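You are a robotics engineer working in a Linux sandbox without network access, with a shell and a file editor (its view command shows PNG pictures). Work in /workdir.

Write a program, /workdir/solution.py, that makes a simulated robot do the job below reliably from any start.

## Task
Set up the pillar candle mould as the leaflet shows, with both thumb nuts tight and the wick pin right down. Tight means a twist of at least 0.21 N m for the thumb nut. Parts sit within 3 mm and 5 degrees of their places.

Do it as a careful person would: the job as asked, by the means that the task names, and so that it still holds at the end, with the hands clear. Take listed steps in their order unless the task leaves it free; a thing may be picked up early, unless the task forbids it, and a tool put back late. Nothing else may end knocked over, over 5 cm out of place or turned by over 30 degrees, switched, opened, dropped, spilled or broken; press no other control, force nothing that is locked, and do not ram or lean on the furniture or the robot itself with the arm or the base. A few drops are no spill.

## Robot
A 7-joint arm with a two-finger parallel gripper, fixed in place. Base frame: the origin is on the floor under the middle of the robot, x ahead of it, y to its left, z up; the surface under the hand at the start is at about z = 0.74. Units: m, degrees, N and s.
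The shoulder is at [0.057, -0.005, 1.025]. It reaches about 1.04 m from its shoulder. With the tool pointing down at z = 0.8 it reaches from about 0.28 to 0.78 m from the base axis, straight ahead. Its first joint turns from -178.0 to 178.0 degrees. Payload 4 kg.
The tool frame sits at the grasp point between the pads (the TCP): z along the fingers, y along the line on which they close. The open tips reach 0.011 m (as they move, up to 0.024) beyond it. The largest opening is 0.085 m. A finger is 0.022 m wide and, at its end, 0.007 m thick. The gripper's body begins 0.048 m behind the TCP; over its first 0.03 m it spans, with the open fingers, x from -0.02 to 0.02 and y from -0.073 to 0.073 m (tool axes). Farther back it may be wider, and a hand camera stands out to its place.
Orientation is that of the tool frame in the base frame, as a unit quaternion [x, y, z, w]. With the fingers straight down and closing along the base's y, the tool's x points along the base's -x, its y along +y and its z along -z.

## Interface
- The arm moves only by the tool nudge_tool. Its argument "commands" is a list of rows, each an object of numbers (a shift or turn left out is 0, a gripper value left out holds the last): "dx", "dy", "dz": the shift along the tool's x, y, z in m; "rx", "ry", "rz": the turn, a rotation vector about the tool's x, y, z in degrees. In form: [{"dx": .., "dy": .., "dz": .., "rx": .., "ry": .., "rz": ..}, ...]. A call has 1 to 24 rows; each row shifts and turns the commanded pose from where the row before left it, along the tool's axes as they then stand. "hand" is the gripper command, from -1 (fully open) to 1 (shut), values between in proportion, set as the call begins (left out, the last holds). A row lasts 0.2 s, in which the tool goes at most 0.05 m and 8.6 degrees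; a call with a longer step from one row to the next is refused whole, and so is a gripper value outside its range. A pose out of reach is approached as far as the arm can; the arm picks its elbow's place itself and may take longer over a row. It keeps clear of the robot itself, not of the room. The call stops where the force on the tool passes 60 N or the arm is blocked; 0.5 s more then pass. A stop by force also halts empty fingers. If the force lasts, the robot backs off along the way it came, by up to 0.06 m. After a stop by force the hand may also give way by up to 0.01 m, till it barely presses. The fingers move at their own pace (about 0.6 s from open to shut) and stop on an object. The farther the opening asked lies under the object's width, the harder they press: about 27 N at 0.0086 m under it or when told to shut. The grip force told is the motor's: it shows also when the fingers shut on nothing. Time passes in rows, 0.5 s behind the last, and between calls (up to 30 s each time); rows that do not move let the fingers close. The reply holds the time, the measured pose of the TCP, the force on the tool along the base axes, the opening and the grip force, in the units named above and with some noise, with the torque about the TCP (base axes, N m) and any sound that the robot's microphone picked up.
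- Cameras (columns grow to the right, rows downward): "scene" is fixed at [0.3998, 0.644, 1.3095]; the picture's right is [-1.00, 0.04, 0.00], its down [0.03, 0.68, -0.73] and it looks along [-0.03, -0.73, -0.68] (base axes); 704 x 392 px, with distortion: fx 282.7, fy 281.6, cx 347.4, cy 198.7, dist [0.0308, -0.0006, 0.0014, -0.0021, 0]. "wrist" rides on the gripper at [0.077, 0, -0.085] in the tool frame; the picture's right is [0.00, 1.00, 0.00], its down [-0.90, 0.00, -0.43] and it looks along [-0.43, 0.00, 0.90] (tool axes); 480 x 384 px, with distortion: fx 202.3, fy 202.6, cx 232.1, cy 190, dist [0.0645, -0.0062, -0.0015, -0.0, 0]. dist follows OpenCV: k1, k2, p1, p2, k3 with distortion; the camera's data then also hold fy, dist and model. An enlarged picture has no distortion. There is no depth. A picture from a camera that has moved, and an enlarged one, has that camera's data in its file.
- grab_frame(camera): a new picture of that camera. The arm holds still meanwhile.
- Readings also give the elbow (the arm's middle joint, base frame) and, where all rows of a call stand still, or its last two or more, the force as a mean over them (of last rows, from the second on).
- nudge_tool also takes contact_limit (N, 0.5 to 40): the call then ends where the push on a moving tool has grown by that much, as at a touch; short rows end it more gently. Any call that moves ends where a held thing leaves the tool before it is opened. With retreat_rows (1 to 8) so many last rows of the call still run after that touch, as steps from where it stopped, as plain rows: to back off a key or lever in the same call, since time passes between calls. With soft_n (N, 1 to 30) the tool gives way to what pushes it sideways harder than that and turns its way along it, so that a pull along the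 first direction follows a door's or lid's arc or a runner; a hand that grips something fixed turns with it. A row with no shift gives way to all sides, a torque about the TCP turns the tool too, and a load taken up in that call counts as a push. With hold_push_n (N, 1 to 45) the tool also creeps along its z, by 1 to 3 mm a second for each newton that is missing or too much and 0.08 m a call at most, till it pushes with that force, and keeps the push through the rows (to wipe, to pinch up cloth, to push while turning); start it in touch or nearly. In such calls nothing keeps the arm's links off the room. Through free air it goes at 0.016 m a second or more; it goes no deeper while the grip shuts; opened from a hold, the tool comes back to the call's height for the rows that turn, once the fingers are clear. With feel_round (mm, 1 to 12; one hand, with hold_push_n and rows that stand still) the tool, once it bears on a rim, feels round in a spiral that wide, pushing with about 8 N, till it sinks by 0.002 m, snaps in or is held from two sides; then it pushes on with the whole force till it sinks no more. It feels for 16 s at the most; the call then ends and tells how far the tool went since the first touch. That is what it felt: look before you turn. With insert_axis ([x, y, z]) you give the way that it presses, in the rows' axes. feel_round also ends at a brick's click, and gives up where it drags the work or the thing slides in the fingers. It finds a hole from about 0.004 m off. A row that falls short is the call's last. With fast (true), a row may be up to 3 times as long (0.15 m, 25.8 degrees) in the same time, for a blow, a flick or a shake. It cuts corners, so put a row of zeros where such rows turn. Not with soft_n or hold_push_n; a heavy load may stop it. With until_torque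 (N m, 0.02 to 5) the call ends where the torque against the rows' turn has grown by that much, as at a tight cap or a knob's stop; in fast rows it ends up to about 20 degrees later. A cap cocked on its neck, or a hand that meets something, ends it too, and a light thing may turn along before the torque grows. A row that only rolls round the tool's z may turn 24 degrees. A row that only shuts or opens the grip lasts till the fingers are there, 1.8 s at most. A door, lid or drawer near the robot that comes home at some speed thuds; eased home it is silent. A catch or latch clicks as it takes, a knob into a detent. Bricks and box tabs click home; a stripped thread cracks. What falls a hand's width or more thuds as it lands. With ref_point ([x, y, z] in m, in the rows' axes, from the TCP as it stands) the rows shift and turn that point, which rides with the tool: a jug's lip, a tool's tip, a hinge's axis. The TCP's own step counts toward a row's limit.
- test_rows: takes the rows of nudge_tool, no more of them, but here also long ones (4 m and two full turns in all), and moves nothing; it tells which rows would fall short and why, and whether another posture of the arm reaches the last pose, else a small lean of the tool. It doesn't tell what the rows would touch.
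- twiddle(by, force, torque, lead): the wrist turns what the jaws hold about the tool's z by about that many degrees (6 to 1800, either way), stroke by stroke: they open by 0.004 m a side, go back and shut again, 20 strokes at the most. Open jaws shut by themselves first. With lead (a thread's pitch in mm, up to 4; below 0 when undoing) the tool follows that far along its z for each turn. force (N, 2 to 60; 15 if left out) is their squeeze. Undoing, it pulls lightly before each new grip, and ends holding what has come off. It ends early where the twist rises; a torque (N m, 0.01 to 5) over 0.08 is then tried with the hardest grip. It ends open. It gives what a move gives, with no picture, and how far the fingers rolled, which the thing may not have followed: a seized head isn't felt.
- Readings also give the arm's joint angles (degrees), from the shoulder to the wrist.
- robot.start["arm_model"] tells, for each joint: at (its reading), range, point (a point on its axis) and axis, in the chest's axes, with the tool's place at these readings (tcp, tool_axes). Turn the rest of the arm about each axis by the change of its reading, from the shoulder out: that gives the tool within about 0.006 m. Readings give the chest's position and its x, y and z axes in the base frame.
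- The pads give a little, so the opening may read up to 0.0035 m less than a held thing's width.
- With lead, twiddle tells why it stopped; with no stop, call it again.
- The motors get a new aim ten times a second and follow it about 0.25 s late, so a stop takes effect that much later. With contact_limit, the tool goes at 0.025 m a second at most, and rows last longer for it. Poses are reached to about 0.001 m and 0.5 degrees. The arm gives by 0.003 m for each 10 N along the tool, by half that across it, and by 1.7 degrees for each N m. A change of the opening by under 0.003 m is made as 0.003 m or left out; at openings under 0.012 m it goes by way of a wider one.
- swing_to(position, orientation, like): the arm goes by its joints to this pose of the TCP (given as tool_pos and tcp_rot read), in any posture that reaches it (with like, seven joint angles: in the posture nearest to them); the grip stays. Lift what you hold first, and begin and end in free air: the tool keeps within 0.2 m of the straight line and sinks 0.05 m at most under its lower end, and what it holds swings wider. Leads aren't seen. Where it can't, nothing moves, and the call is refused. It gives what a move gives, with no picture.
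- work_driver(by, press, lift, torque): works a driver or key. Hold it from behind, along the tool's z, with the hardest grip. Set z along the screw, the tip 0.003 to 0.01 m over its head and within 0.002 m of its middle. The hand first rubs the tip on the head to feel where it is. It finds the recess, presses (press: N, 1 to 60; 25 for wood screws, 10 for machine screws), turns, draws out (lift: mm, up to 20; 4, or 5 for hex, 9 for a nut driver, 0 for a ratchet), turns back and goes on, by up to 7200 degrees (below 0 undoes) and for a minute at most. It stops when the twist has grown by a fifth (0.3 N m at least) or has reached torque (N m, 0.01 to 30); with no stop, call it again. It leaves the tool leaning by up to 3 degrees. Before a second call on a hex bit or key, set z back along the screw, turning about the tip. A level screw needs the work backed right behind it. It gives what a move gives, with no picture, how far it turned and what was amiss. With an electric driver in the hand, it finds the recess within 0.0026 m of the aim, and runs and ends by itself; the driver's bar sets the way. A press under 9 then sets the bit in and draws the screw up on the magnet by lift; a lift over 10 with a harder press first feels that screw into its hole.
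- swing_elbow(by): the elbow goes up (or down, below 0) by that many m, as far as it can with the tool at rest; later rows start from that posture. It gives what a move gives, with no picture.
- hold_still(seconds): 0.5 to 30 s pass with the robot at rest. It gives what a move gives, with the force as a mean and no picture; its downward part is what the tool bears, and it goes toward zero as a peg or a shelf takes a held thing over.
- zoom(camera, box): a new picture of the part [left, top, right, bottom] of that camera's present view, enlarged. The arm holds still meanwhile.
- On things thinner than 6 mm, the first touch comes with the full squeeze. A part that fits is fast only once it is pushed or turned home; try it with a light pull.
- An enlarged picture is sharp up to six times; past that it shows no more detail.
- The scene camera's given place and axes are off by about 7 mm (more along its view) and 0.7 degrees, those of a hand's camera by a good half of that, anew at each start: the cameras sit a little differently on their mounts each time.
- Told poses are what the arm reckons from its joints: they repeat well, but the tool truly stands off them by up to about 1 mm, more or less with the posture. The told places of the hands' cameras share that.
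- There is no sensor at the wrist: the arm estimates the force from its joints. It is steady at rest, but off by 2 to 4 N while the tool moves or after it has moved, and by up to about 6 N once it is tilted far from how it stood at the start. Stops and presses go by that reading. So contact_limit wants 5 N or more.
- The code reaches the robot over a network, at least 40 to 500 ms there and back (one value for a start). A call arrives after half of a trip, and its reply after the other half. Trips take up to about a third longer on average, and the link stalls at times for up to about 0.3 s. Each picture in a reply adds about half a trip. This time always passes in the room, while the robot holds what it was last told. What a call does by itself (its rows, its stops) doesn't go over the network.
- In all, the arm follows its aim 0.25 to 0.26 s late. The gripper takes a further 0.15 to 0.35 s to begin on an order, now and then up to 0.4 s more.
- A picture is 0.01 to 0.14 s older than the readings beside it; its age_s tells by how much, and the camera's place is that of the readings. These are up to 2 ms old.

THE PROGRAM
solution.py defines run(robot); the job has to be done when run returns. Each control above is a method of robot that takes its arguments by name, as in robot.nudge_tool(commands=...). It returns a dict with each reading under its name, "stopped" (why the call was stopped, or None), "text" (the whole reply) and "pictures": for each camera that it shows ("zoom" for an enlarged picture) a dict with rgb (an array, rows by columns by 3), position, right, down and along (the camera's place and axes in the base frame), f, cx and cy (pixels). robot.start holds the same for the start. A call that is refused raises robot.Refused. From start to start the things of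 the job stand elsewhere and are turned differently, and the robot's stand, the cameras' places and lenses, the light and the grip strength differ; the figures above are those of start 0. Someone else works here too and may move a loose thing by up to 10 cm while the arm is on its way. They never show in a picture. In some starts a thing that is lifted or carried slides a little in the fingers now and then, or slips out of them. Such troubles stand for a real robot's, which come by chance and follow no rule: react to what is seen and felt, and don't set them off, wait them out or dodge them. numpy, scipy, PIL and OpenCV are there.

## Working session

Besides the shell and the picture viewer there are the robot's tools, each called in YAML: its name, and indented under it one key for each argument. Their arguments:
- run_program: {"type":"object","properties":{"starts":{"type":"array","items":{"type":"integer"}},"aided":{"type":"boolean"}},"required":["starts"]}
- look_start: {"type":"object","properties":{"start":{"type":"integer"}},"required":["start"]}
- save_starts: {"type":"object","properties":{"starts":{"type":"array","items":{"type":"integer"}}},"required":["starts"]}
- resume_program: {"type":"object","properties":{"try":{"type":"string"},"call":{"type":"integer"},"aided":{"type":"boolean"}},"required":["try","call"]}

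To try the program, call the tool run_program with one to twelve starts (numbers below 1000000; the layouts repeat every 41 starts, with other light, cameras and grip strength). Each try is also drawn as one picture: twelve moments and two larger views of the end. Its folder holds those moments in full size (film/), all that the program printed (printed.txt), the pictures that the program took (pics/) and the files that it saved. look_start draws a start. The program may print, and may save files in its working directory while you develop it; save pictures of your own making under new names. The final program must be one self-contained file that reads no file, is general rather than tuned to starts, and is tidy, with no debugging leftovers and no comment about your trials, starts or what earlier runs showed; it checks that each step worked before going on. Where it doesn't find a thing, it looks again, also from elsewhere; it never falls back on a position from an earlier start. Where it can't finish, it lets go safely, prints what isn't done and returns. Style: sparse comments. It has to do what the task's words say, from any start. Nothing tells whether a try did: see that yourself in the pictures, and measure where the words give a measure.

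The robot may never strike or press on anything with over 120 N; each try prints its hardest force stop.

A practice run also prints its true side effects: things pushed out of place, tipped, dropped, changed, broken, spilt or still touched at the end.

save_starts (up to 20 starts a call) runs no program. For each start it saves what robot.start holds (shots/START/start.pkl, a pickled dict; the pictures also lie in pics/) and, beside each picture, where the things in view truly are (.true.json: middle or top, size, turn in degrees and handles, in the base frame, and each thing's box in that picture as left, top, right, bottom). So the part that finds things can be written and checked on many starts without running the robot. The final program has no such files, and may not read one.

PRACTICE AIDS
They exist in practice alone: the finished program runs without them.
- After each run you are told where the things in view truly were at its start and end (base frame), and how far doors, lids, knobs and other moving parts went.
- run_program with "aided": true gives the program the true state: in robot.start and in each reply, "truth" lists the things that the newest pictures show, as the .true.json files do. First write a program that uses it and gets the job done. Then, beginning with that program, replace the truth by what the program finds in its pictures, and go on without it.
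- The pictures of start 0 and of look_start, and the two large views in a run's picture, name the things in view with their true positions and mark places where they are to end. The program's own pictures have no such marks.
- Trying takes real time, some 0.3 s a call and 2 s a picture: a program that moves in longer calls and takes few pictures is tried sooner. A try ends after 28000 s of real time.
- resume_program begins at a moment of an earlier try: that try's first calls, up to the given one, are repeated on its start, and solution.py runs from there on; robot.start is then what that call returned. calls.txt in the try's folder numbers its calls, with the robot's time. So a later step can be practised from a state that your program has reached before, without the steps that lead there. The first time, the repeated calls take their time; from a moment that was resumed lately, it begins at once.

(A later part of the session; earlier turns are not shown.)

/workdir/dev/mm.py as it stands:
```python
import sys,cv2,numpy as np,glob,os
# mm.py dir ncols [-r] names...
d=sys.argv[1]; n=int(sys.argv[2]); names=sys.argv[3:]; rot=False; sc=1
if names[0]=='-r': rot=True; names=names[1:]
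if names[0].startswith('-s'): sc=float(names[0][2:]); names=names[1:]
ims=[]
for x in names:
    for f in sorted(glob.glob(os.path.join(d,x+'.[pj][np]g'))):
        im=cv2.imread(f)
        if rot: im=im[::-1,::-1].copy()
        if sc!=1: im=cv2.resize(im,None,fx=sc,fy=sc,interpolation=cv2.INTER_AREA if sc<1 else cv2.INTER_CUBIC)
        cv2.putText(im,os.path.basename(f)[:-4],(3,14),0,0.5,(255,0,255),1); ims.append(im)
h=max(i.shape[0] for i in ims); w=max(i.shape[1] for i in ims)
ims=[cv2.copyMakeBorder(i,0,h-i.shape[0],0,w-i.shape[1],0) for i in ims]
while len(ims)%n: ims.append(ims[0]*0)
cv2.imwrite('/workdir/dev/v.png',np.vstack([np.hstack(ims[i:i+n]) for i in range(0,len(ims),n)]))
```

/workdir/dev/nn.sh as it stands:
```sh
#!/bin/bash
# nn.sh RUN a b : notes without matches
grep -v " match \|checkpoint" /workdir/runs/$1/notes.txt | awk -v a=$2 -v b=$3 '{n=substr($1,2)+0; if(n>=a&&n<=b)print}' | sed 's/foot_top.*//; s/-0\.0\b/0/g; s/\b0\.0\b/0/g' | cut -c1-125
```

View /workdir/dev/v.png

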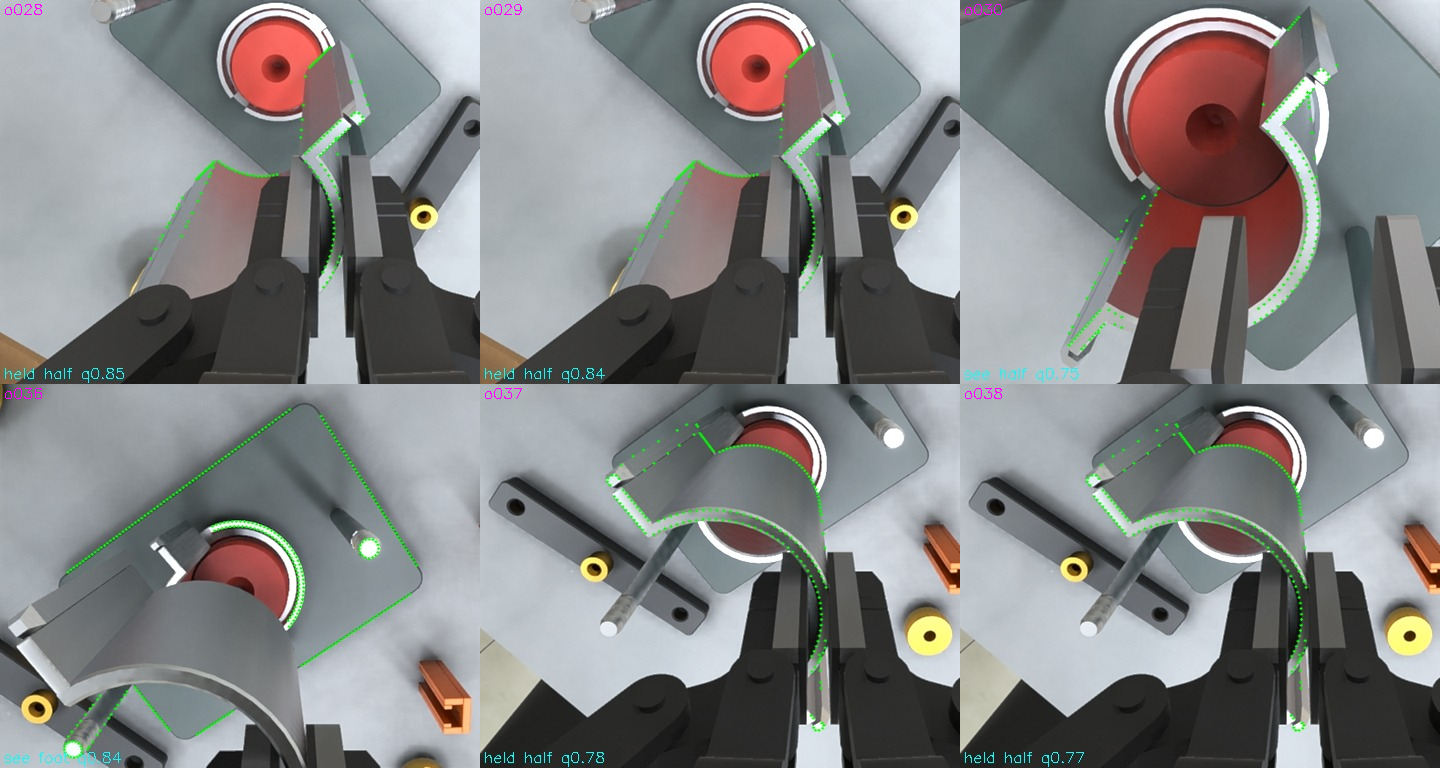

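```bash
cd /workdir && for d in runs/0[23]*_start*; do [ -f $d/notes.txt ] && grep -h "seated half" $d/notes.txt | head -1 | sed "s|^|$(basename $d) |"; done | cut -c1-90 | awk '{print}' | tail -60; dev/nn.sh 039_start62 0 400 | grep -v " o[0-9]* " | cut -c1-150
```

```text
020_start12 #97 seated half <-0.4 -0.6 0.0|0.0 0.0 -0.4>
020_start14 #117 seated half <-0.2 0.6 0.0|0.0 0.0 -0.4>
020_start15 #150 seated half <0.0 0.7 0.0|0.0 0.0 0.2>
020_start8 #146 seated half <-2.2 1.4 -0.1|-0.0 0.0 0.1>
021_start16 #74 seated half <-0.2 -0.2 0.0|0.0 0.0 0.5>
021_start18 #75 seated half <-0.2 -0.1 0.0|0.0 0.0 0.1>
021_start19 #74 seated half <1.6 0.6 0.0|0.0 0.0 -0.3>
021_start8 #120 seated half <0.1 0.4 0.0|0.0 0.0 -0.4>
022_start16 #75 seated half <-0.5 -0.6 0.0|0.0 0.0 -0.1>
022_start18 #76 seated half <-0.6 -1.1 0.0|0.0 0.0 0.5>
022_start19 #74 seated half <0.6 -0.3 -0.0|0.0 0.0 -0.6>
022_start8 #121 seated half <-0.4 1.0 0.0|0.0 0.0 -0.6>
025_start12 #311 seated half <0.6 0.3 0.0|0.0 0.0 0.0>
025_start14 #177 seated half <-0.1 0.1 0.0|0.0 0.0 -0.3>
025_start19 #154 seated half <-0.3 -0.1 0.0|0.0 0.0 0.0>
025_start7 #157 seated half <0.5 -0.3 0.0|0.0 0.0 -0.0>
028_start12 #145 seated half <0.2 0.2 0.0|0.0 0.0 0.2>
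029_start49 #120 seated half <0.2 0.6 0.0|0.0 0.0 -0.4>
029_start53 #76 seated half <-0.3 0.4 0.0|0.0 0.0 -0.7>
029_start54 #76 seated half <-0.5 -0.4 0.0|0.0 0.0 0.1>
029_start55 #75 seated half <0.4 0.1 0.0|0.0 0.0 0.4>
029_start56 #74 seated half <0.5 0.5 -0.0|0.0 0.0 -1.5>
029_start57 #74 seated half <-0.1 0.4 0.0|0.0 0.0 -0.1>
029_start59 #76 seated half <-0.2 -0.2 0.0|0.0 0.0 0.1>
029_start60 #74 seated half <1.6 0.3 0.0|0.0 0.0 -0.4>
030_start44 #76 seated half <-0.5 0.3 0.0|0.0 0.0 -0.3>
030_start47 #74 seated half <0.3 0.7 0.0|0.0 0.0 -0.4>
030_start50 #76 seated half <-1.0 -0.0 0.0|0.0 0.0 -0.1>
031_start41 #75 seated half <0.5 -0.8 0.0|0.0 0.0 0.8>
031_start42 #74 seated half <0.4 0.3 0.0|0.0 0.0 -0.4>
031_start43 #74 seated half <0.6 -0.4 0.0|0.0 0.0 0.3>
031_start45 #88 seated half <-0.7 0.0 0.0|0.0 0.0 -0.3>
031_start46 #75 seated half <1.1 -0.5 0.0|0.0 0.0 -0.5>
031_start48 #77 seated half <1.1 -0.5 0.0|0.0 0.0 0.5>
031_start51 #90 seated half <0.1 -0.3 0.0|0.0 0.0 -0.2>
031_start52 #140 seated half <0.0 0.1 0.0|0.0 0.0 0.0>
031_start58 #76 seated half <-0.1 0.6 0.0|0.0 0.0 -1.1>
032_start0 #75 seated half <0.3 -0.8 0.0|0.0 0.0 0.2>
032_start1 #74 seated half <-0.9 0.5 -0.0|0.0 0.0 -0.8>
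032_start10 #89 seated half <-0.5 -1.2 -0.0|0.0 0.0 0.5>
032_start13 #76 seated half <0.6 -0.0 0.0|0.0 0.0 -0.2>
032_start3 #76 seated half <-0.4 0.4 0.0|0.0 0.0 -0.4>
032_start5 #75 seated half <-0.4 -0.2 0.0|0.0 0.0 -0.3>
032_start7 #92 seated half <-0.2 -0.6 0.0|0.0 0.0 0.0>
032_start9 #94 seated half <-0.1 0.2 0.0|0.0 0.0 -0.5>
036_start26 #74 seated half <0.4 0.0 0.0|0.0 0.0 0.1>
039_start61 #95 seated half <0.3 -0.1 0.0|0.0 0.0 0.1>
039_start62 #100 seated half <-0.1 -0.8 0.0|0.0 0.0 -0.1>
039_start63 #74 seated half <-0.2 -1.6 0.0|0.0 0.0 0.3>
039_start65 #88 seated half <-0.7 -0.1 0.0|0.0 0.0 0.3>
039_start66 #75 seated half <-0.0 -0.2 0.0|0.0 0.0 0.4>
039_start68 #72 seated half <-1.5 0.6 0.0|0.0 0.0 4.2>
039_start83 #74 seated half <0.2 0.8 0.0|0.0 0.0 -0.3>
039_start90 #102 seated half <-0.6 0.4 0.0|0.0 0.0 0.4>
#4 calibration 0.975 <1.8 -1.1 -5.6|0.1 0.5 0.2>
#25 plan plug 3.48
#32 down [-1.1 0.9 0.3]mm [1.2 -0.6 -1.0]
#33 grip 0.046 [1.3 -0.8 -1.2]
#42 in 0 0 7 [0.6 0.2 0]mm [-0.5 2.5 1.5]
#45 seated plug <1.1 -0.1 0.9|0 0 0>
#50 pressed -1.03 [-6.7 -2.2 21.3]
#52 plan half 0
#60 down [-0.3 0 0.6]mm [1.5 0.6 1.0]
#61 grip 0.0055 [1.5 0.7 1.3]
#65 SETBACK the half slipped out of the fingers
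#78 plan half 0
#85 down [-0.4 0.2 1.1]mm [-0.6 0.5 -0.6]
#86 grip 0.0055 [-0.6 0.4 -0.8]
#97 in 0 0 7 [-0.4 -0.9 0.4]mm [0.1 2.7 2.5]
#100 seated half <-0.1 -0.8 0|0 0 -0.1>
#100 plan half 1
#108 down [-0.4 0.5 0.5]mm [0.3 0.7 -0.8]
#109 grip 0.0055 [0.4 0.9 -1.1]
#121 in 0 0 7 [0.7 0.2 0.7]mm [0 0.1 2.9]
#124 seated half <0.9 0.8 0|0 0 -0.4>
#127 misfit half <0.3 0.3 0|0 0 0>
#130 misfit half <0.8 0.1 0|0 0 0.5>
#130 plan clip 6.33
#137 down [0 -0.1 0.6]mm [2.5 0.5 -1.2]
#138 grip 0.0179 [2.7 0.7 -1.2]
#148 stopped stopped in row 6: the force on the tool changed by as much a [0 0.3 0]
#148 in 0 0 7 [0.3 0.4 83.9]mm [0 0.3 0]
#151 stopped stopped in row 5: the force on the tool changed by as much a [0.1 0.4 0.4]
#151 in 1.1 0 7 [0.2 0.7 84.1]mm [0.1 0.4 0.4]
#154 stopped stopped in row 6: the force on the tool changed by as much a [-0.1 0 -0.2]
#154 in -1.1 0 7 [0.4 0.2 83.9]mm [-0.1 0 -0.2]
#157 stopped stopped in row 6: the force on the tool changed by as much a [-1.6 -0.1 -1.1]
#157 in 0 1.4 7 [0 0 83.3]mm [-1.6 -0.1 -1.1]
#160 stopped stopped in row 6: the force on the tool changed by as much a [-0.9 -0.2 -0.3]
#160 in 0 -1.4 7 [0.4 -0.1 83.9]mm [-0.9 -0.2 -0.3]
#171 in 0 0 7 [0.1 0.1 0.1]mm [-1.1 -1.0 5.7]
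#174 seated clip <0.3 0 0|0 0 0.3>
#174 plan clip 2.96
#182 down [0.3 -0.9 0.6]mm [0 1.1 -0.9]
#183 grip 0.0179 [0.2 1.0 -0.9]
#193 stopped stopped in row 5: the force on the tool changed by as much a [0.6 0.9 -0.9]
#193 in 0 0 7 [-0.5 0.7 83.9]mm [0.6 0.9 -0.9]
#196 stopped stopped in row 5: the force on the tool changed by as much a [2.5 0.5 -2.3]
#196 in 1.1 0 7 [-0.6 0 83.5]mm [2.5 0.5 -2.3]
#199 stopped stopped in row 5: the force on the tool changed by as much a [1.5 1.2 -0.3]
#199 in -1.1 0 7 [-0.2 -0.5 84.0]mm [1.5 1.2 -0.3]
#202 stopped stopped in row 5: the force on the tool changed by as much a [-1.1 -0.2 0.3]
#202 in 0 1.4 7 [0.2 0.6 84.0]mm [-1.1 -0.2 0.3]
#205 stopped stopped in row 6: the force on the tool changed by as much a [100.0 100.0 0]mm
#205 in 0 -1.4 7 [-0.8 0.2 84.1]mm [100.0 100.0 0]mm
#215 stopped stopped in row 6: the force on the tool changed by as much a [-1.4 1.6 -1.2]
#215 in 0 0 7 [0 0.7 83.4]mm [-1.4 1.6 -1.2]
#218 stopped stopped in row 6: the force on the tool changed by as much a [-2.3 2.1 -1.2]
#218 in 1.1 0 7 [-0.8 -0.3 83.7]mm [-2.3 2.1 -1.2]
#221 stopped stopped in row 6: the force on the tool changed by as much a [-0.2 2.1 -2.3]
#221 in -1.1 0 7 [0.7 0.1 83.9]mm [-0.2 2.1 -2.3]
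#224 stopped stopped in row 5: the force on the tool changed by as much a [1.5 1.3 -2.0]
#224 in 0 1.4 7 [-0.9 -0.4 83.7]mm [1.5 1.3 -2.0]
#227 stopped stopped in row 5: the force on the tool changed by as much a [1.1 1.8 -0.9]
#227 in 0 -1.4 7 [0 0.5 83.8]mm [1.1 1.8 -0.9]
#230 plan clip 2.96
#234 stopped stopped in row 7: the force on the tool changed by as much a [0 -0.1 1.4]
#234 set down <0 -0.4 -0.4|-0.2 0.2 0> [0 -0.1 1.4]
#237 SETBACK the clip does not go into its seat
#237 plan clip 2.96
#244 down [0.1 0.1 0.4]mm [-1.2 3.1 -0.2]
#245 grip 0.0179 [-0.9 3.1 0.1]
#256 in 0 0 7 [-0.3 -0.3 -0.1]mm [-1.4 -1.5 4.6]
#259 seated clip <-0.3 -0.6 0|0 0 0.7>
#262 misfit clip <-0.3 -0.5 0|0 0 0.5>
#266 misfit clip <0 -1.2 0|0 0 0.6>
#266 plan collar 3.63
#271 SETBACK the collar is not where it was
#284 plan collar 3.63
#291 down [0 0 0.9]mm [-0.9 0.2 -0.8]
#292 grip 0.0559 [-1.0 0.6 -0.8]
#302 in 0 0 7 [0.5 0 0.5]mm [-0.8 0 2.5]
#305 seated collar <0.1 0.4 0|0 0 0>
#305 plan bridge 2.41
#313 down [0.1 0 1.3]mm [-0.8 0.5 -2.5]
#314 grip 0.0221 [-0.7 0.4 -2.9]
#323 stopped stopped in row 17: the force on the tool changed by as much  [1.3 0.8 -1.0]
#323 in 0 0 7 [0 0.5 0.5]mm [1.3 0.8 -1.0]
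#326 seated bridge <-0.4 0.3 0|0 0 0.1>
#326 plan nut 0
#333 down [-0.2 0.2 0.7]mm [0 1.2 0]
#334 grip 0.0288 [0 1.2 0.1]
#343 stopped stopped in row 7: the force on the tool changed by as much a [0.9 0.8 -1.5]
#343 in 0 0 7 [0.9 0.2 0.9]mm [0.9 0.8 -1.5]
#345 twiddle {'by': 1800} None 910 6 slack 4.48 [0.4 -0.4 30.1]mm
#347 twiddle {'by': np.float64(1192.4000000000324)} None 720 5 slack 1.95 [0.3 -0.4 30.2]mm
#349 twiddle {'by': np.float64(472.4000000000324)} None 472 4 slack 0.371 [-0.1 0.1 30.0]mm
#349 plan nut 0.109
#358 down [-0.4 0.3 1.0]mm [1.0 1.9 -1.1]
#359 grip 0.0283 [1.2 2.0 -1.1]
#363 SETBACK the nut slipped out of the fingers
```

```bash
cd /workdir && cat src/58_arm.py src/20_parts.py
```

```text
class Arm:
    """Moves the tool to absolute poses, and keeps the newest readings and what the hand holds.

    The robot takes steps from its commanded pose and does not tell it, so aim keeps an estimate of that pose.
    """

    def __init__(self, robot):
        self.robot = robot
        self.held = self.grasp = None
        self.read(robot.start)
        self.aim, self.samples = self.pose.copy(), 1

    def read(self, reply):
        self.pose = shift(*reply['tool_pos'])
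        self.pose[:3, :3] = Rotation.from_quat(reply['tcp_rot']).as_matrix()
        self.opening = reply['gripper_width']
        self.force = np.array(reply['force'])  #DEV
        self.joints = reply['joint angles']
        if self.held:
            self.held.pose = self.pose @ inv(self.grasp.tool)
        return reply

    def send(self, name, **options):
        try:
            return self.read(getattr(self.robot, name)(**options))
        except self.robot.Refused as reason:
            self.aim, self.samples = self.pose.copy(), 1
            raise Setback(f'the robot refused a move: {reason}') from None

    def call(self, name, **options):
        """Runs a control after which the commanded pose is not known."""
        reply = self.send(name, **options)
        self.aim, self.samples = self.pose.copy(), 1
        return reply

    def side(self):
        return 1 if self.joints[6] > 0 else -1

    def path(self, start, goal, step, swing=8.4):
        """Poses along a straight line, rolling the way round that the last joint allows."""
        first = roll(start)
        if abs(first) > 120 and first * self.joints[6] < 0:
            first -= 360 * np.sign(first)
        spin = roll(goal) - first + azimuth(wrist(goal)) - azimuth(wrist(start))
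        if angle_between(start, goal) < 30 and abs(spin) > 180:
            spin = wrap(spin)
        rest = Rotation.from_matrix((turn('z', spin) @ start)[:3, :3].T @ goal[:3, :3]).as_rotvec()
        way = goal[:3, 3] - start[:3, 3]
        count = int(max(1, np.ceil(norm(way) / step), np.ceil((abs(spin) + np.degrees(norm(rest))) / swing)))
        poses = []
        for part in np.arange(1, count + 1) / count:
            T = turn('z', spin * part) @ start @ twists(np.r_[0, 0, 0, rest * part])[0]
            T[:3, 3] = start[:3, 3] + way * part
            poses.append(T)
        return poses

    def row(self, goal):
        """The step from the aim to a pose, rounded as the robot rounds it."""
        step = untwist(inv(self.aim) @ goal)
        step, spin = step[:3].round(4), np.degrees(step[3:]).round(2)
        self.aim = self.aim @ twists(np.r_[step, np.radians(spin)])[0]
        return dict(zip(('dx', 'dy', 'dz', 'rx', 'ry', 'rz'), np.r_[step, spin].tolist()))

    def follow(self, poses, **options):
        """Runs through the poses; returns why it stopped, or None."""
        for first in range(0, len(poses), 24):
            rows = [self.row(T) for T in poses[first:first + 24]]
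            reply = self.send('nudge_tool', commands=rows, **options)
            miss, stopped = untwist(inv(self.aim) @ self.pose), reply['stopped']
            if not stopped and (OUT_OF_REACH in reply['text'] or not options and (norm(miss[:3]) > 0.008 or norm(miss[3:]) > 0.05)):
                stopped = OUT_OF_REACH
            if stopped or 'hold_push_n' in options:
                self.aim, self.samples = self.pose.copy(), 1
            elif not options and first + 24 >= len(poses):
                self.samples = min(self.samples + 1, 6)
                self.aim = self.aim @ twists(miss / self.samples)[0]
            if 'left the tool' in (stopped or ''):
                self.send('hold_still', seconds=0.6)
            self.check_hold()
            if stopped:
                note('stopped', stopped[:60], self.force)  #DEV
                if not options and 'force' in stopped:
                    raise Setback('the arm ran into something')
                return stopped
        return None

    def check_hold(self):
        if self.held and self.opening < self.grasp.width / 2:
            self.held.lost, name, self.held = True, self.held.shape.name, None
            raise Setback(f'the {name} slipped out of the fingers')

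    def move(self, *goals, step=0.048, **options):
        poses = []
        for goal in goals:
            poses += self.path(poses[-1] if poses else self.aim, goal, step)
        return self.follow(poses, **options)

    def bottom(self, tool):
        """The lowest point of the hand and its load with the tool at this pose."""
        load = [lowest(self.held.shape, tool @ inv(self.grasp.tool))] if self.held else []
        return min([lowest(draw_hand(self.opening), tool), lowest(FITTINGS, tool)] + load)

    def aloft(self, tool):
        return raised(tool, max(0.0, CARRY - self.bottom(tool)))

    def ascent(self, tool):
        bottom = self.bottom(tool)
        return climb(tool, bottom) if bottom < CARRY - 0.004 else []

    def route(self, goal):
        up, down = [self.aim] + self.ascent(self.aim), self.ascent(goal)[::-1] + [goal]
        corners = up + [self.aloft(T) for T in self.path(up[-1], down[0], 0.04, 7.5)[:-1]] + down
        return [pulled_in(T) for T in corners[1:]]

    def travel(self, goal):
        """Goes to a pose by way of a height that clears everything on the table."""
        flipped = self.joints[5] < 0 and abs(self.joints[4]) > 90
        stopped = OUT_OF_REACH if flipped else self.move(*self.route(goal))
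        if stopped == OUT_OF_REACH:
            self.rise(0.06)
            way = turn('z', azimuth(wrist(goal)))
            self.unfold(hand_down(apply(way, np.array([0.5, 0, TABLE + 0.33])), heading(way) + np.clip(roll(goal), -120, 120)))
            stopped = self.move(*self.route(goal))
        if stopped:
            raise Setback(f'the arm was stopped on its way: {stopped}')

    def rise(self, beyond=0.0):
        self.move(*self.ascent(self.aim), step=0.021)
        if beyond:
            self.move(pulled_in(raised(self.aim, beyond)))

    def grip(self, opening):
        self.send('nudge_tool', commands=[{}], hand=float(np.clip(1 - 2 * opening / FULL_OPENING, -1, 1)))

    def release(self):
        self.held = None
        self.grip(self.grasp.open)

    def swing(self, goal, posture):
        self.call('swing_to', position=goal[:3, 3].tolist(), like=[float(q) for q in posture],
                  orientation=Rotation.from_matrix(goal[:3, :3]).as_quat().tolist())
        self.check_hold()

    def unfold(self, goal):
        """Swings to a pose with the elbow on top; a wrist that is bent the wrong way is first turned over, high up."""
        posture = np.array([azimuth(wrist(goal)), 20, 0, 80, 0, 80, roll(goal)])
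        stages = np.clip(self.joints[4:], -170, 170), (0, -20, roll(goal)), (0, 20, roll(goal))
        for stage in stages if self.joints[5] < 0 else ():
            stage = np.r_[posture[0], 10, 0, 70, stage]
            for joints in np.linspace(self.joints, stage, int(abs(stage - self.joints).max() / 48) + 2)[1:]:
                self.swing(tool_at(joints), joints)
        self.swing(goal, posture)


class Shape:
    """A drawing of a part: edges to look for, and solids that hide things or are in the way.

    It looks the same when turned by its period (0: by any angle) and, if its two ends are alike, after its flip.
    Its doubles are turns after which it looks similar from afar.
    """

    def __init__(self, name, spacing=1.5, colour=None, levels=(), period=360):
        self.name, self.spacing, self.colour, self.period = name, spacing, colour, period
        self.levels = [z * MM for z in levels]
        self.points, self.tangents, self.face = (np.zeros((0, 3)) for _ in range(3))
        self.barrels, self.rims, self.boxes, self.tubes, self.rests = [], [], [], [], []
        self.flip, self.doubles = np.eye(4), []

    def add(self, points, tangents):
        self.points = np.vstack([self.points, points * MM])
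        self.tangents = np.vstack([self.tangents, tangents])

    def spread(self, length):
        count = max(2, int(round(length / self.spacing)))
        return (np.arange(count) + 0.5) / count

    def line(self, a, b):
        a, b = np.array(a, float), np.array(b, float)
        parts = self.spread(norm(b - a))
        self.add(a + np.outer(parts, b - a), np.tile((b - a) / norm(b - a), (len(parts), 1)))

    def arc(self, radius, z, x=0, span=(0, 360)):
        first, last = np.radians(span)
        a = first + (last - first) * self.spread(max(radius, 5) * (last - first))
        self.add(np.c_[x + radius * np.cos(a), radius * np.sin(a), z + 0 * a], np.c_[-np.sin(a), np.cos(a), 0 * a])

    def barrel(self, radius, low, high, x=0, half=False):
        """An upright cylinder whose outline is an edge."""
        self.barrels.append((radius * MM, (low + (high - low) * self.spread(high - low)) * MM, x * MM, half))

    def rim(self, radius, z, slopes):
        """A blunt round edge that shows only in outline; slopes are the elevations of its two faces' normals."""
        self.rims.append((radius * MM, z * MM, np.radians(slopes), 2 * np.pi * self.spread(2 * np.pi * radius)))

    def box(self, xs, ys, zs):
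        limits = np.array([xs, ys, zs]) * MM
        self.boxes.append((limits.mean(1), abs(limits[:, 1] - limits[:, 0]) / 2))

    def tube(self, inner, outer, low, high, x=0, half=False):
        self.tubes.append((inner * MM, outer * MM, low * MM, high * MM, x * MM, half))

    def paint(self, points):
        self.face = np.vstack([self.face, np.array(points) * MM])

    def paint_ring(self, radius, z, span=(0, 360)):
        self.paint([(radius * np.cos(a), radius * np.sin(a), z) for a in np.radians(np.linspace(*span, 17)[1:])])

    def rest(self, pitch, spin, *grips):
        """A way to lie when fallen.

        A grip is a point's y and z, the fingertips' height, the width, the hand's heading and its tilts if not all will do.
        """
        pose = turn('y', pitch) @ turn('z', spin)
        pose = shift(*-apply(pose, self.middle())[:2], -apply(pose, self.skin())[:, 2].min()) @ pose
        self.rests.append((pose, [((*apply(pose, np.array([0, y, z]) * MM)[:2], height * MM), width * MM, yaw, tilts)
                                  for y, z, height, width, yaw, *tilts in grips]))

    def middle(self):
        return (self.skin().min(0) + self.skin().max(0)) / 2

    def edges(self, eye):
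        points, tangents = [self.points], [self.tangents]
        for radius, heights, x, half in self.barrels:
            away = np.hypot(eye[0] - x, eye[1])
            for side in (-1, 1) if away > 1.5 * radius else ():
                a = np.arctan2(eye[1], eye[0] - x) + side * np.arccos(radius / away)
                if not half or np.cos(a) > 0.15:
                    points.append(np.c_[0 * heights + x + radius * np.cos(a), 0 * heights + radius * np.sin(a), heights])
                    tangents.append(np.tile([0.0, 0, 1], (len(heights), 1)))
        for radius, z, slopes, a in self.rims:
            outward = eye[0] * np.cos(a) + eye[1] * np.sin(a) - radius
            a = a[np.not_equal(*(outward * np.cos(s) + (eye[2] - z) * np.sin(s) > 0 for s in slopes))]
            points.append(np.c_[radius * np.cos(a), radius * np.sin(a), z + 0 * a])
            tangents.append(np.c_[-np.sin(a), np.cos(a), 0 * a])
        return np.vstack(points), np.vstack(tangents)

    def distance(self, P):
        """Signed distance from the solids."""
        def outside(*excess):
            return np.sqrt(sum(np.maximum(e, 0) ** 2 for e in excess)) + np.minimum(np.maximum.reduce(excess), 0)
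        x, y, z = P[..., 0], P[..., 1], P[..., 2]
        nearest = np.full(x.shape, np.inf)
        for middle, half in self.boxes:
            nearest = np.minimum(nearest, outside(*(abs(c - m) - h for c, m, h in zip((x, y, z), middle, half))))
        for inner, outer, low, high, x0, half in self.tubes:
            r = np.hypot(x - x0, y)
            excess = [np.maximum(r - outer, inner - r if inner else -1), np.maximum(z - high, low - z)]
            nearest = np.minimum(nearest, outside(*excess, *([x0 - x] if half else [])))
        return nearest

    def skin(self):
        """Points spread over the solids' surfaces, for clearance checks."""
        if not hasattr(self, 'cloud'):
            def steps(low, high):
                return np.linspace(low, high, int((high - low) / 0.006) + 2)
            cloud = []
            for middle, half in self.boxes:
                grid = np.array(list(itertools.product(*(steps(-h, h) for h in half))))
                cloud += list(middle + grid[(abs(grid) > half - 1e-6).any(1)])
            for inner, outer, low, high, x0, half in self.tubes:
                angles = steps(-np.pi * outer, np.pi * outer) / outer / (2 if half else 1)
                rings = [(outer, z) for z in steps(low, high)] + [(inner, low), (inner, high)]
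                cloud += [(x0 + r * np.cos(a), r * np.sin(a), z) for r, z in rings for a in angles]
            self.cloud = np.array(cloud)
        return self.cloud


def draw_foot():
    s = Shape('foot', 2.0, colour=(-0.13, -0.02, 0.15), levels=(15.4, 26), period=180)
    for k in (-1, 1):
        s.line((k * 79.8, -45, 15.4), (k * 79.8, 45, 15.4))
        s.line((-70, k * 54.9, 15.4), (70, k * 54.9, 15.4))
        for radius in (30.1, 32.5):
            s.arc(radius, 26, span=(k * 90 + 11, k * 90 + 169))
        s.arc(3, 140, x=k * 60)
        s.barrel(3.95, 70, 136, x=k * 60)
        s.tube(0, 4, 16, 139, x=k * 60)
    s.box((-79.5, 79.5), (-54.5, 54.5), (0, 15.4))
    s.tube(29.5, 32.5, 16, 25.8)
    s.paint([(x, y, 15.4) for x in (-65, -45, 45, 65) for y in (-40, -20, 20, 40)])
    return s


def draw_plug():
    s = Shape('plug', colour=(1.15, -0.1, 0.45), levels=(19.75, 22), period=0)
    s.arc(7.4, 22)
    s.rim(22.25, 22, (36, 90))
    s.rim(23.9, 19.75, (0, 36))
    s.rim(23.9, 0.8, (-90, 0))
    s.barrel(23.9, 3, 19)
    s.tube(0, 23.8, 0.8, 19.75)
    s.tube(0, 22.25, 0, 21.8)
    s.paint_ring(15, 22)
    s.rest(90, 0, (0, 15, 14, 48, 0))
    s.rest(180, 0, (0, 0, 3, 48, 0))
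    return s


def draw_half():
    """The origin is on the mould's axis; the wall bulges towards x."""
    s = Shape('half', colour=(0, 0, 0.25), levels=(79.8,))
    for z in (0.2, 79.8):
        s.arc(27.45, z, span=(-82, 82))
        s.arc(25.2, z, span=(-88, 88))
    for k in (-1, 1):
        s.spacing = 1.0
        for z in (0.2, 79.8):
            s.line((0.25, k * 26, z), (0.25, k * 37.5, z))
            s.line((2.8, k * 28, z), (2.8, k * 37.5, z))
            for x in (1.2, 3.75):
                s.line((x, k * 39.1, z), (x, k * 40.9, z))
            s.line((1.3, k * 41, z), (3.6, k * 41, z))
        s.spacing = 2.5
        for x, y in ((0.25, 24.5), (0.25, 42.05), (5.1, 42.05), (5.1, 37.85)):
            s.line((x, k * y, 7), (x, k * y, 73))
        s.box((0.25, 2.8), (k * 26, k * 41), (0, 79.8))
        s.box((0.25, 5.1), (k * 37.85, k * 42.05), (5, 75))
    s.tube(24.5, 27.6, 2, 78, half=True)
    s.tube(25.2, 27.45, 0, 79.8, half=True)
    s.barrel(27.6, 3, 77, half=True)
    s.paint_ring(26.3, 79.8, span=(-80, 80))
    s.rest(90, 0, (-33, 40, 18.5, 18.5, 0), (33, 40, 18.5, 18.5, 0))
    s.rest(90, 180, (0, 40, 6, 54, 0))
    s.flip, s.doubles = shift(z=0.08) @ turn('x', 180), [turn('z', 180)]
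    return s


def draw_clip():
    """The slot opens towards -y."""
    s = Shape('clip', 1.0, colour=(0.7, -0.7, 0.4), levels=(59.7,))
    for z in (0.3, 59.7):
        s.line((-8.4, 6.2, z), (8.4, 6.2, z))
        s.line((-5.3, 2.7, z), (5.3, 2.7, z))
        for k in (-1, 1):
            s.line((k * 8.9, -5.7, z), (k * 8.9, 5.7, z))
            s.line((k * 8.4, -6.2, z), (k * 4.2, -6.2, z))
            s.line((k * 5.75, 2.3, z), (k * 5.75, -2.5, z))
            s.line((k * 3.75, -5.8, z), (k * 3.75, -3.2, z))
    s.spacing = 2.5
    s.box((-8.9, 8.9), (2.7, 6.2), (0.3, 59.7))
    for k in (-1, 1):
        for x, y in ((8.8, 6.1), (8.8, -6.1), (3.8, -6.1)):
            s.line((k * x, y, 2), (k * x, y, 58))
        s.box((k * 5.75, k * 8.9), (-6.2, 6.2), (0.3, 59.7))
        s.box((k * 3.75, k * 8.9), (-6.2, -2.9), (0.3, 59.7))
        s.paint([(k * 7.3, y, 59.7) for y in (-4, -1, 2, 4.5)] + [(k * x, 4.5, 59.7) for x in (1.5, 4.5)])
    for spin in (0, 90, 180, 270):
        s.rest(90, spin, (0, 30, 2.2, 18 if spin % 180 else 12.5, 0), (0, 30, 2.2, 60, 90))
    s.flip, s.doubles = shift(z=0.06) @ turn('y', 180), [turn('z', a) for a in (90, 180, 270)]
    return s


def draw_collar():
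    s = Shape('collar', colour=(0.2, -1.2, 0.55), levels=(20.6,), period=0)
    for radius, z in ((28.5, 20.6), (24.9, 20.6), (28.5, 6.8), (22.8, 0.2), (20.35, 0.2)):
        s.arc(radius, z)
    s.barrel(28.5, 8, 20)
    s.tube(24.9, 28.5, 6.8, 20.6)
    s.tube(20.4, 22.8, 0, 6.8)
    s.tube(22, 24.2, 3, 9)
    s.paint_ring(26.7, 20.6)
    s.rest(90, 0, (0, 15, 18.5, 57, 0))
    s.rest(180, 0, (0, 0, 1.7, 57, 0))
    s.doubles = [turn('x', 180)]
    return s


def draw_bridge():
    s = Shape('bridge', colour=(0, 0.02, 0.2), levels=(11.5, 22), period=180)
    s.arc(8, 21.8)
    s.arc(4.5, 21.8)
    for k in (-1, 1):
        s.arc(5.6, 11.7, x=k * 60)
        for z in (0.5, 11.5):
            s.line((k * 74.8, -7, z), (k * 74.8, 7, z))
            s.line((-70, k * 11, z), (70, k * 11, z))
        for y in (-7, 7):
            s.line((k * 74.8, y, 1), (k * 74.8, y, 11))
        s.paint([(k * x, y, 11.5) for x in (18, 28, 38, 48) for y in (-5, 5)])
    s.box((-74.5, 74.5), (-11, 11), (0.5, 11.5))
    s.tube(0, 8, 11, 21.8)
    s.barrel(8, 13, 21)
    s.rest(90, 90, (0, 25.2, 1.8, 16, 0, -30), (0, 11, 5, 21.5, 90, -18, -5, 5, 18))
    s.rest(90, 0, (0, 13.7, 63, 22, 0, -52, -45, -38))
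    s.rest(180, 0, (0, 0, 10, 22, 0))
    return s


def draw_nut():
    s = Shape('nut', 1.0, colour=(0.22, -0.95, 0.75), levels=(17,), period=0)
    s.arc(14.5, 17)
    s.arc(4.3, 17)
    s.tube(4.3, 14.5, 5, 17)
    s.tube(4.3, 9, 0, 5)
    s.arc(14.5, 5)
    s.arc(9, 0)
    s.arc(5.35, 0)
    s.barrel(14.5, 6, 16)
    s.barrel(9, 0.5, 4.5)
    s.paint_ring(9.5, 17)
    s.rest(90, 0, (0, 15, 4.5, 29, 0))
    s.rest(180, 0, (0, 0, 1.7, 29, 0))
    s.doubles = [turn('x', 180)]
    return s


def draw_pin():
    """The origin is at the tip."""
    s = Shape('pin', 1.0, colour=(0.38, -0.3, 0.25), levels=(126.3, 128.5), period=0)
    s.arc(7, 128.5)
    s.arc(9, 126.3)
    s.arc(9, 110.3)
    s.barrel(9, 112, 125)
    s.spacing = 2.0
    s.barrel(1.95, 3, 106)
    s.tube(0, 9, 110.3, 126.3)
    s.tube(0, 7, 108.5, 128.3)
    s.tube(0, 2, 0, 108.5)
    s.paint_ring(4, 128.5)
    s.rest(86.4, 0, (0, 114, 2.2, 18, 0), (0, 85, 2.2, 4, 0))
    return s


def draw_block():
    s = Shape('block', 2.0, colour=(0.24, -0.35, 0.22), levels=(39.5,), period=90)
    for k in (-1, 1):
        s.line((k * 29.8, -25, 39.5), (k * 29.8, 25, 39.5))
        s.line((-25, k * 29.8, 39.5), (25, k * 29.8, 39.5))
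    s.arc(3, 39.5)
    s.box((-29.5, 29.5), (-29.5, 29.5), (0, 39.5))
    s.paint_ring(18, 39.5)
    return s


def draw_leaflet():
    """The origin is in the middle of the lower edge."""
    s = Shape('leaflet')
    s.box((0, 2), (-220, 220), (0, 305))
    return s


def draw_hand(opening):
    return gripper_shape(round(opening, 3))


@functools.lru_cache(maxsize=None)
def gripper_shape(opening):
    """The gripper, in the tool's axes."""
    s = Shape('hand')
    gap, tip = opening / 2 / MM, tip_reach(opening) / MM
    for k in (-1, 1):
        s.box((-11, 11), (k * gap, k * (gap + 8)), (tip - 20, tip))
        s.box((-11, 11), (k * gap, k * (gap + 13)), (tip - 38, tip - 20))
        s.box((-14, 14), (k * gap, k * (gap + 27)), (tip - 55, tip - 38))
        s.box((-19.5, 19.5), (k * min(gap + 3, 12), k * (gap + 27)), (-48, tip - 47))
    s.box((-20, 20), (-73, 73), (-78, -48))
    s.tube(0, 40, -125, -72)
    s.tube(0, 48, -320, -125)
    return s


def draw_fingertips():
    """The edges of the fully open fingertips that the wrist camera sees, in the tool's axes."""
    s = Shape('fingertips')
    for k in (-1, 1):
        s.spacing = 1.5
        for x, y in ((11, 44.29), (11, 49.35), (-11, 42.73)):
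            s.line((x, k * y, -24.6), (x, k * y, 5.7))
        s.spacing = 0.4
        for x, inner, outer, z in ((11, 45, 48.6, -25.6), (10.7, 43.4, 48.6, 8.88), (-11, 43, 44.7, -25.6)):
            s.line((x, k * inner, z), (x, k * outer, z))
    return s


def draw_fittings():
    s = Shape('fittings')
    s.box((60, 105), (-17, 17), (-125, -76))
    s.box((35, 90), (-10, 10), (-130, -103))
    s.box((35, 92), (-47, 47), (-165, -126))
    s.box((-64, -35), (-22, 22), (-138, -88))
    return s


FOOT, PLUG, HALF, CLIP, COLLAR = draw_foot(), draw_plug(), draw_half(), draw_clip(), draw_collar()
BRIDGE, NUT, PIN, BLOCK = draw_bridge(), draw_nut(), draw_pin(), draw_block()
LEAFLET, FINGERTIPS, FITTINGS = draw_leaflet(), draw_fingertips(), draw_fittings()
```

```bash
cd /workdir && dev/nn.sh 039_start62 124 260 | grep " o[0-9]* " | cut -c1-150
```

```text
#124 o46 see half q0.86 n230 d <0.9 0.7 0|0 0 -0.4> 
#126 o47 see foot q0.94 n268 d <0.2 0.4 0|0 0 -0.5> 
#127 o48 see half q0.88 n169 d <0.3 0.3 0|0 0 0> 
#129 o49 see foot q0.95 n269 d <0.4 -0.2 0|0 0 0> 
#130 o50 see half q0.81 n162 d <0.8 0.3 0|0 0 0.5> 
#133 o51 see clip q0.87 n119 d <0.5 -0.1 0|0 0 -0.7> 
#135 o52 see clip q0.72 n118 d <-0.2 1.1 0|0 0 0> 
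#135 o53 own clip q0.61 n238 d <-0.1 -0.3 -1.5|0 0 -0.5> 
#135 o54 rival clip q0.39 n262 d <0.2 -0.8 0.1|0 0 0.1> 
#139 o55 held clip q0.74 n89 d <-0.2 0.1 0|0 0 0.4> 
#142 o56 held clip q0.78 n88 d <0 -0.1 -0.2|0.1 0.2 -0.2> 
#142 o57 held clip q0.78 n90 d <-0.8 -0.1 0.8|0.2 0.6 -0.1> 
#143 o58 see foot q0.72 n371 d <-0.2 -1.0 0|0 0 0.2> 
#144 o59 see half q0.91 n124 d <0.4 0.7 0|0 0 0.2> 
#144 o60 see half q0.86 n127 d <1.0 0 0|0 0 0.2> 
#146 o61 held clip q0.75 n88 d <0 0 0|0 -0.1 -0.1> 
#146 o62 held clip q0.75 n90 d <-0.9 0 1.0|0.1 0.3 0> 
#164 o63 held clip q0.77 n90 d <0 0 -0.1|0.1 0.2 -0.1> 
#164 o64 held clip q0.78 n90 d <-0.9 0 1.0|0.2 0.6 0> 
#165 o65 see foot q0.70 n371 d <0 0.5 0|0 0 0.1> 
#166 o66 see half q0.91 n128 d <0.5 0.3 0|0 0 0.3> 
#166 o67 see half q0.88 n131 d <0.9 -0.2 0|0 0 -0.3> 
#168 o68 held clip q0.74 n90 d <0 0 0|0 -0.1 0> 
#168 o69 held clip q0.76 n90 d <-0.8 0 0.9|0 0.3 0> 
#174 o70 see clip q0.69 n98 d <0.3 0 0|0 0 0.3> 
#178 o71 see clip q0.89 n108 d <-0.2 0.5 0|0 0 0.3> 
#180 o72 see clip q0.73 n118 d <-0.3 0.1 0|0 0 -0.1> 
#180 o73 own clip q0.74 n227 d <-0.1 0 -0.1|0 0 0.3> 
#180 o74 rival clip q0.43 n258 d <0.1 0 0|0 0 0.5> 
#184 o75 held clip q0.68 n88 d <-0.1 0.5 0|0 0 -1.1> 
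#187 o76 held clip q0.66 n88 d <0 0.2 -0.2|0.3 0.3 -0.1> 
#187 o77 held clip q0.69 n91 d <-1.5 0.2 1.6|0.3 1.0 -0.1> 
#188 o78 see foot q0.76 n371 d <-0.2 0.9 0|0 0 -0.8> 
#189 o79 see half q0.78 n126 d <0.6 0.2 0|0 0 0.8> 
#189 o80 see half q0.71 n127 d <0.5 0.1 0|0 0 0> 
#191 o81 held clip q0.68 n88 d <0 0 0|0.2 0 0.1> 
#191 o82 held clip q0.71 n91 d <-1.1 0 1.4|0.2 0.5 0.1> 
#209 o83 held clip q0.79 n89 d <0 0 0.3|-0.1 -0.1 0.4> 
#209 o84 held clip q0.73 n91 d <-0.9 0 1.0|-0.1 0.4 0.1> 
#210 o85 see foot q0.68 n370 d <0.2 0.9 0|0 0 0.1> 
#211 o86 see half q0.82 n124 d <0.8 0.2 0|0 0 0.4> 
#211 o87 see half q0.67 n122 d <0.8 0.3 0|0 0 0.7> 
#213 o88 held clip q0.74 n88 d <0 0 -0.1|0 0 0.1> 
#213 o89 held clip q0.73 n91 d <-0.7 0 0.6|0 0.4 0> 
#232 o90 held clip q0.88 n90 d <0 0 0.1|0 0 0.1> 
#232 o91 held clip q0.78 n91 d <-0.7 0 0.6|0 0.5 0> 
#240 o92 see clip q0.89 n107 d <0.4 -0.9 0|0 0 -0.3> 
#242 o93 see clip q0.80 n118 d <-0.5 0.4 0|0 0 0> 
#246 o94 held clip q0.76 n90 d <0.1 -0.1 0|0 0 0.7> 
#249 o95 held clip q0.81 n90 d <0 0 0.1|-0.1 0.1 -0.2> 
#249 o96 held clip q0.75 n90 d <-1.0 0 1.2|0 0.6 -0.2> 
#250 o97 see foot q0.79 n372 d <0.6 -1.4 0|0 0 0.2> 
#251 o98 see half q0.81 n134 d <0.7 0.3 0|0 0 0.4> 
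#251 o99 see half q0.70 n133 d <0.6 0.2 0|0 0 0.7> 
#253 o100 held clip q0.81 n89 d <0 0 0|-0.1 0 0> 
#253 o101 held clip q0.75 n89 d <-1.1 0 1.1|0 0.6 -0.1> 
#259 o102 see clip q0.80 n91 d <-0.3 -0.6 0|0 0 0.7> 
```

```bash
cd /workdir && python3 dev/mm.py runs/039_start62 3 o059 o060 o061 o079 o081 o100
```

```text
(no output)
```

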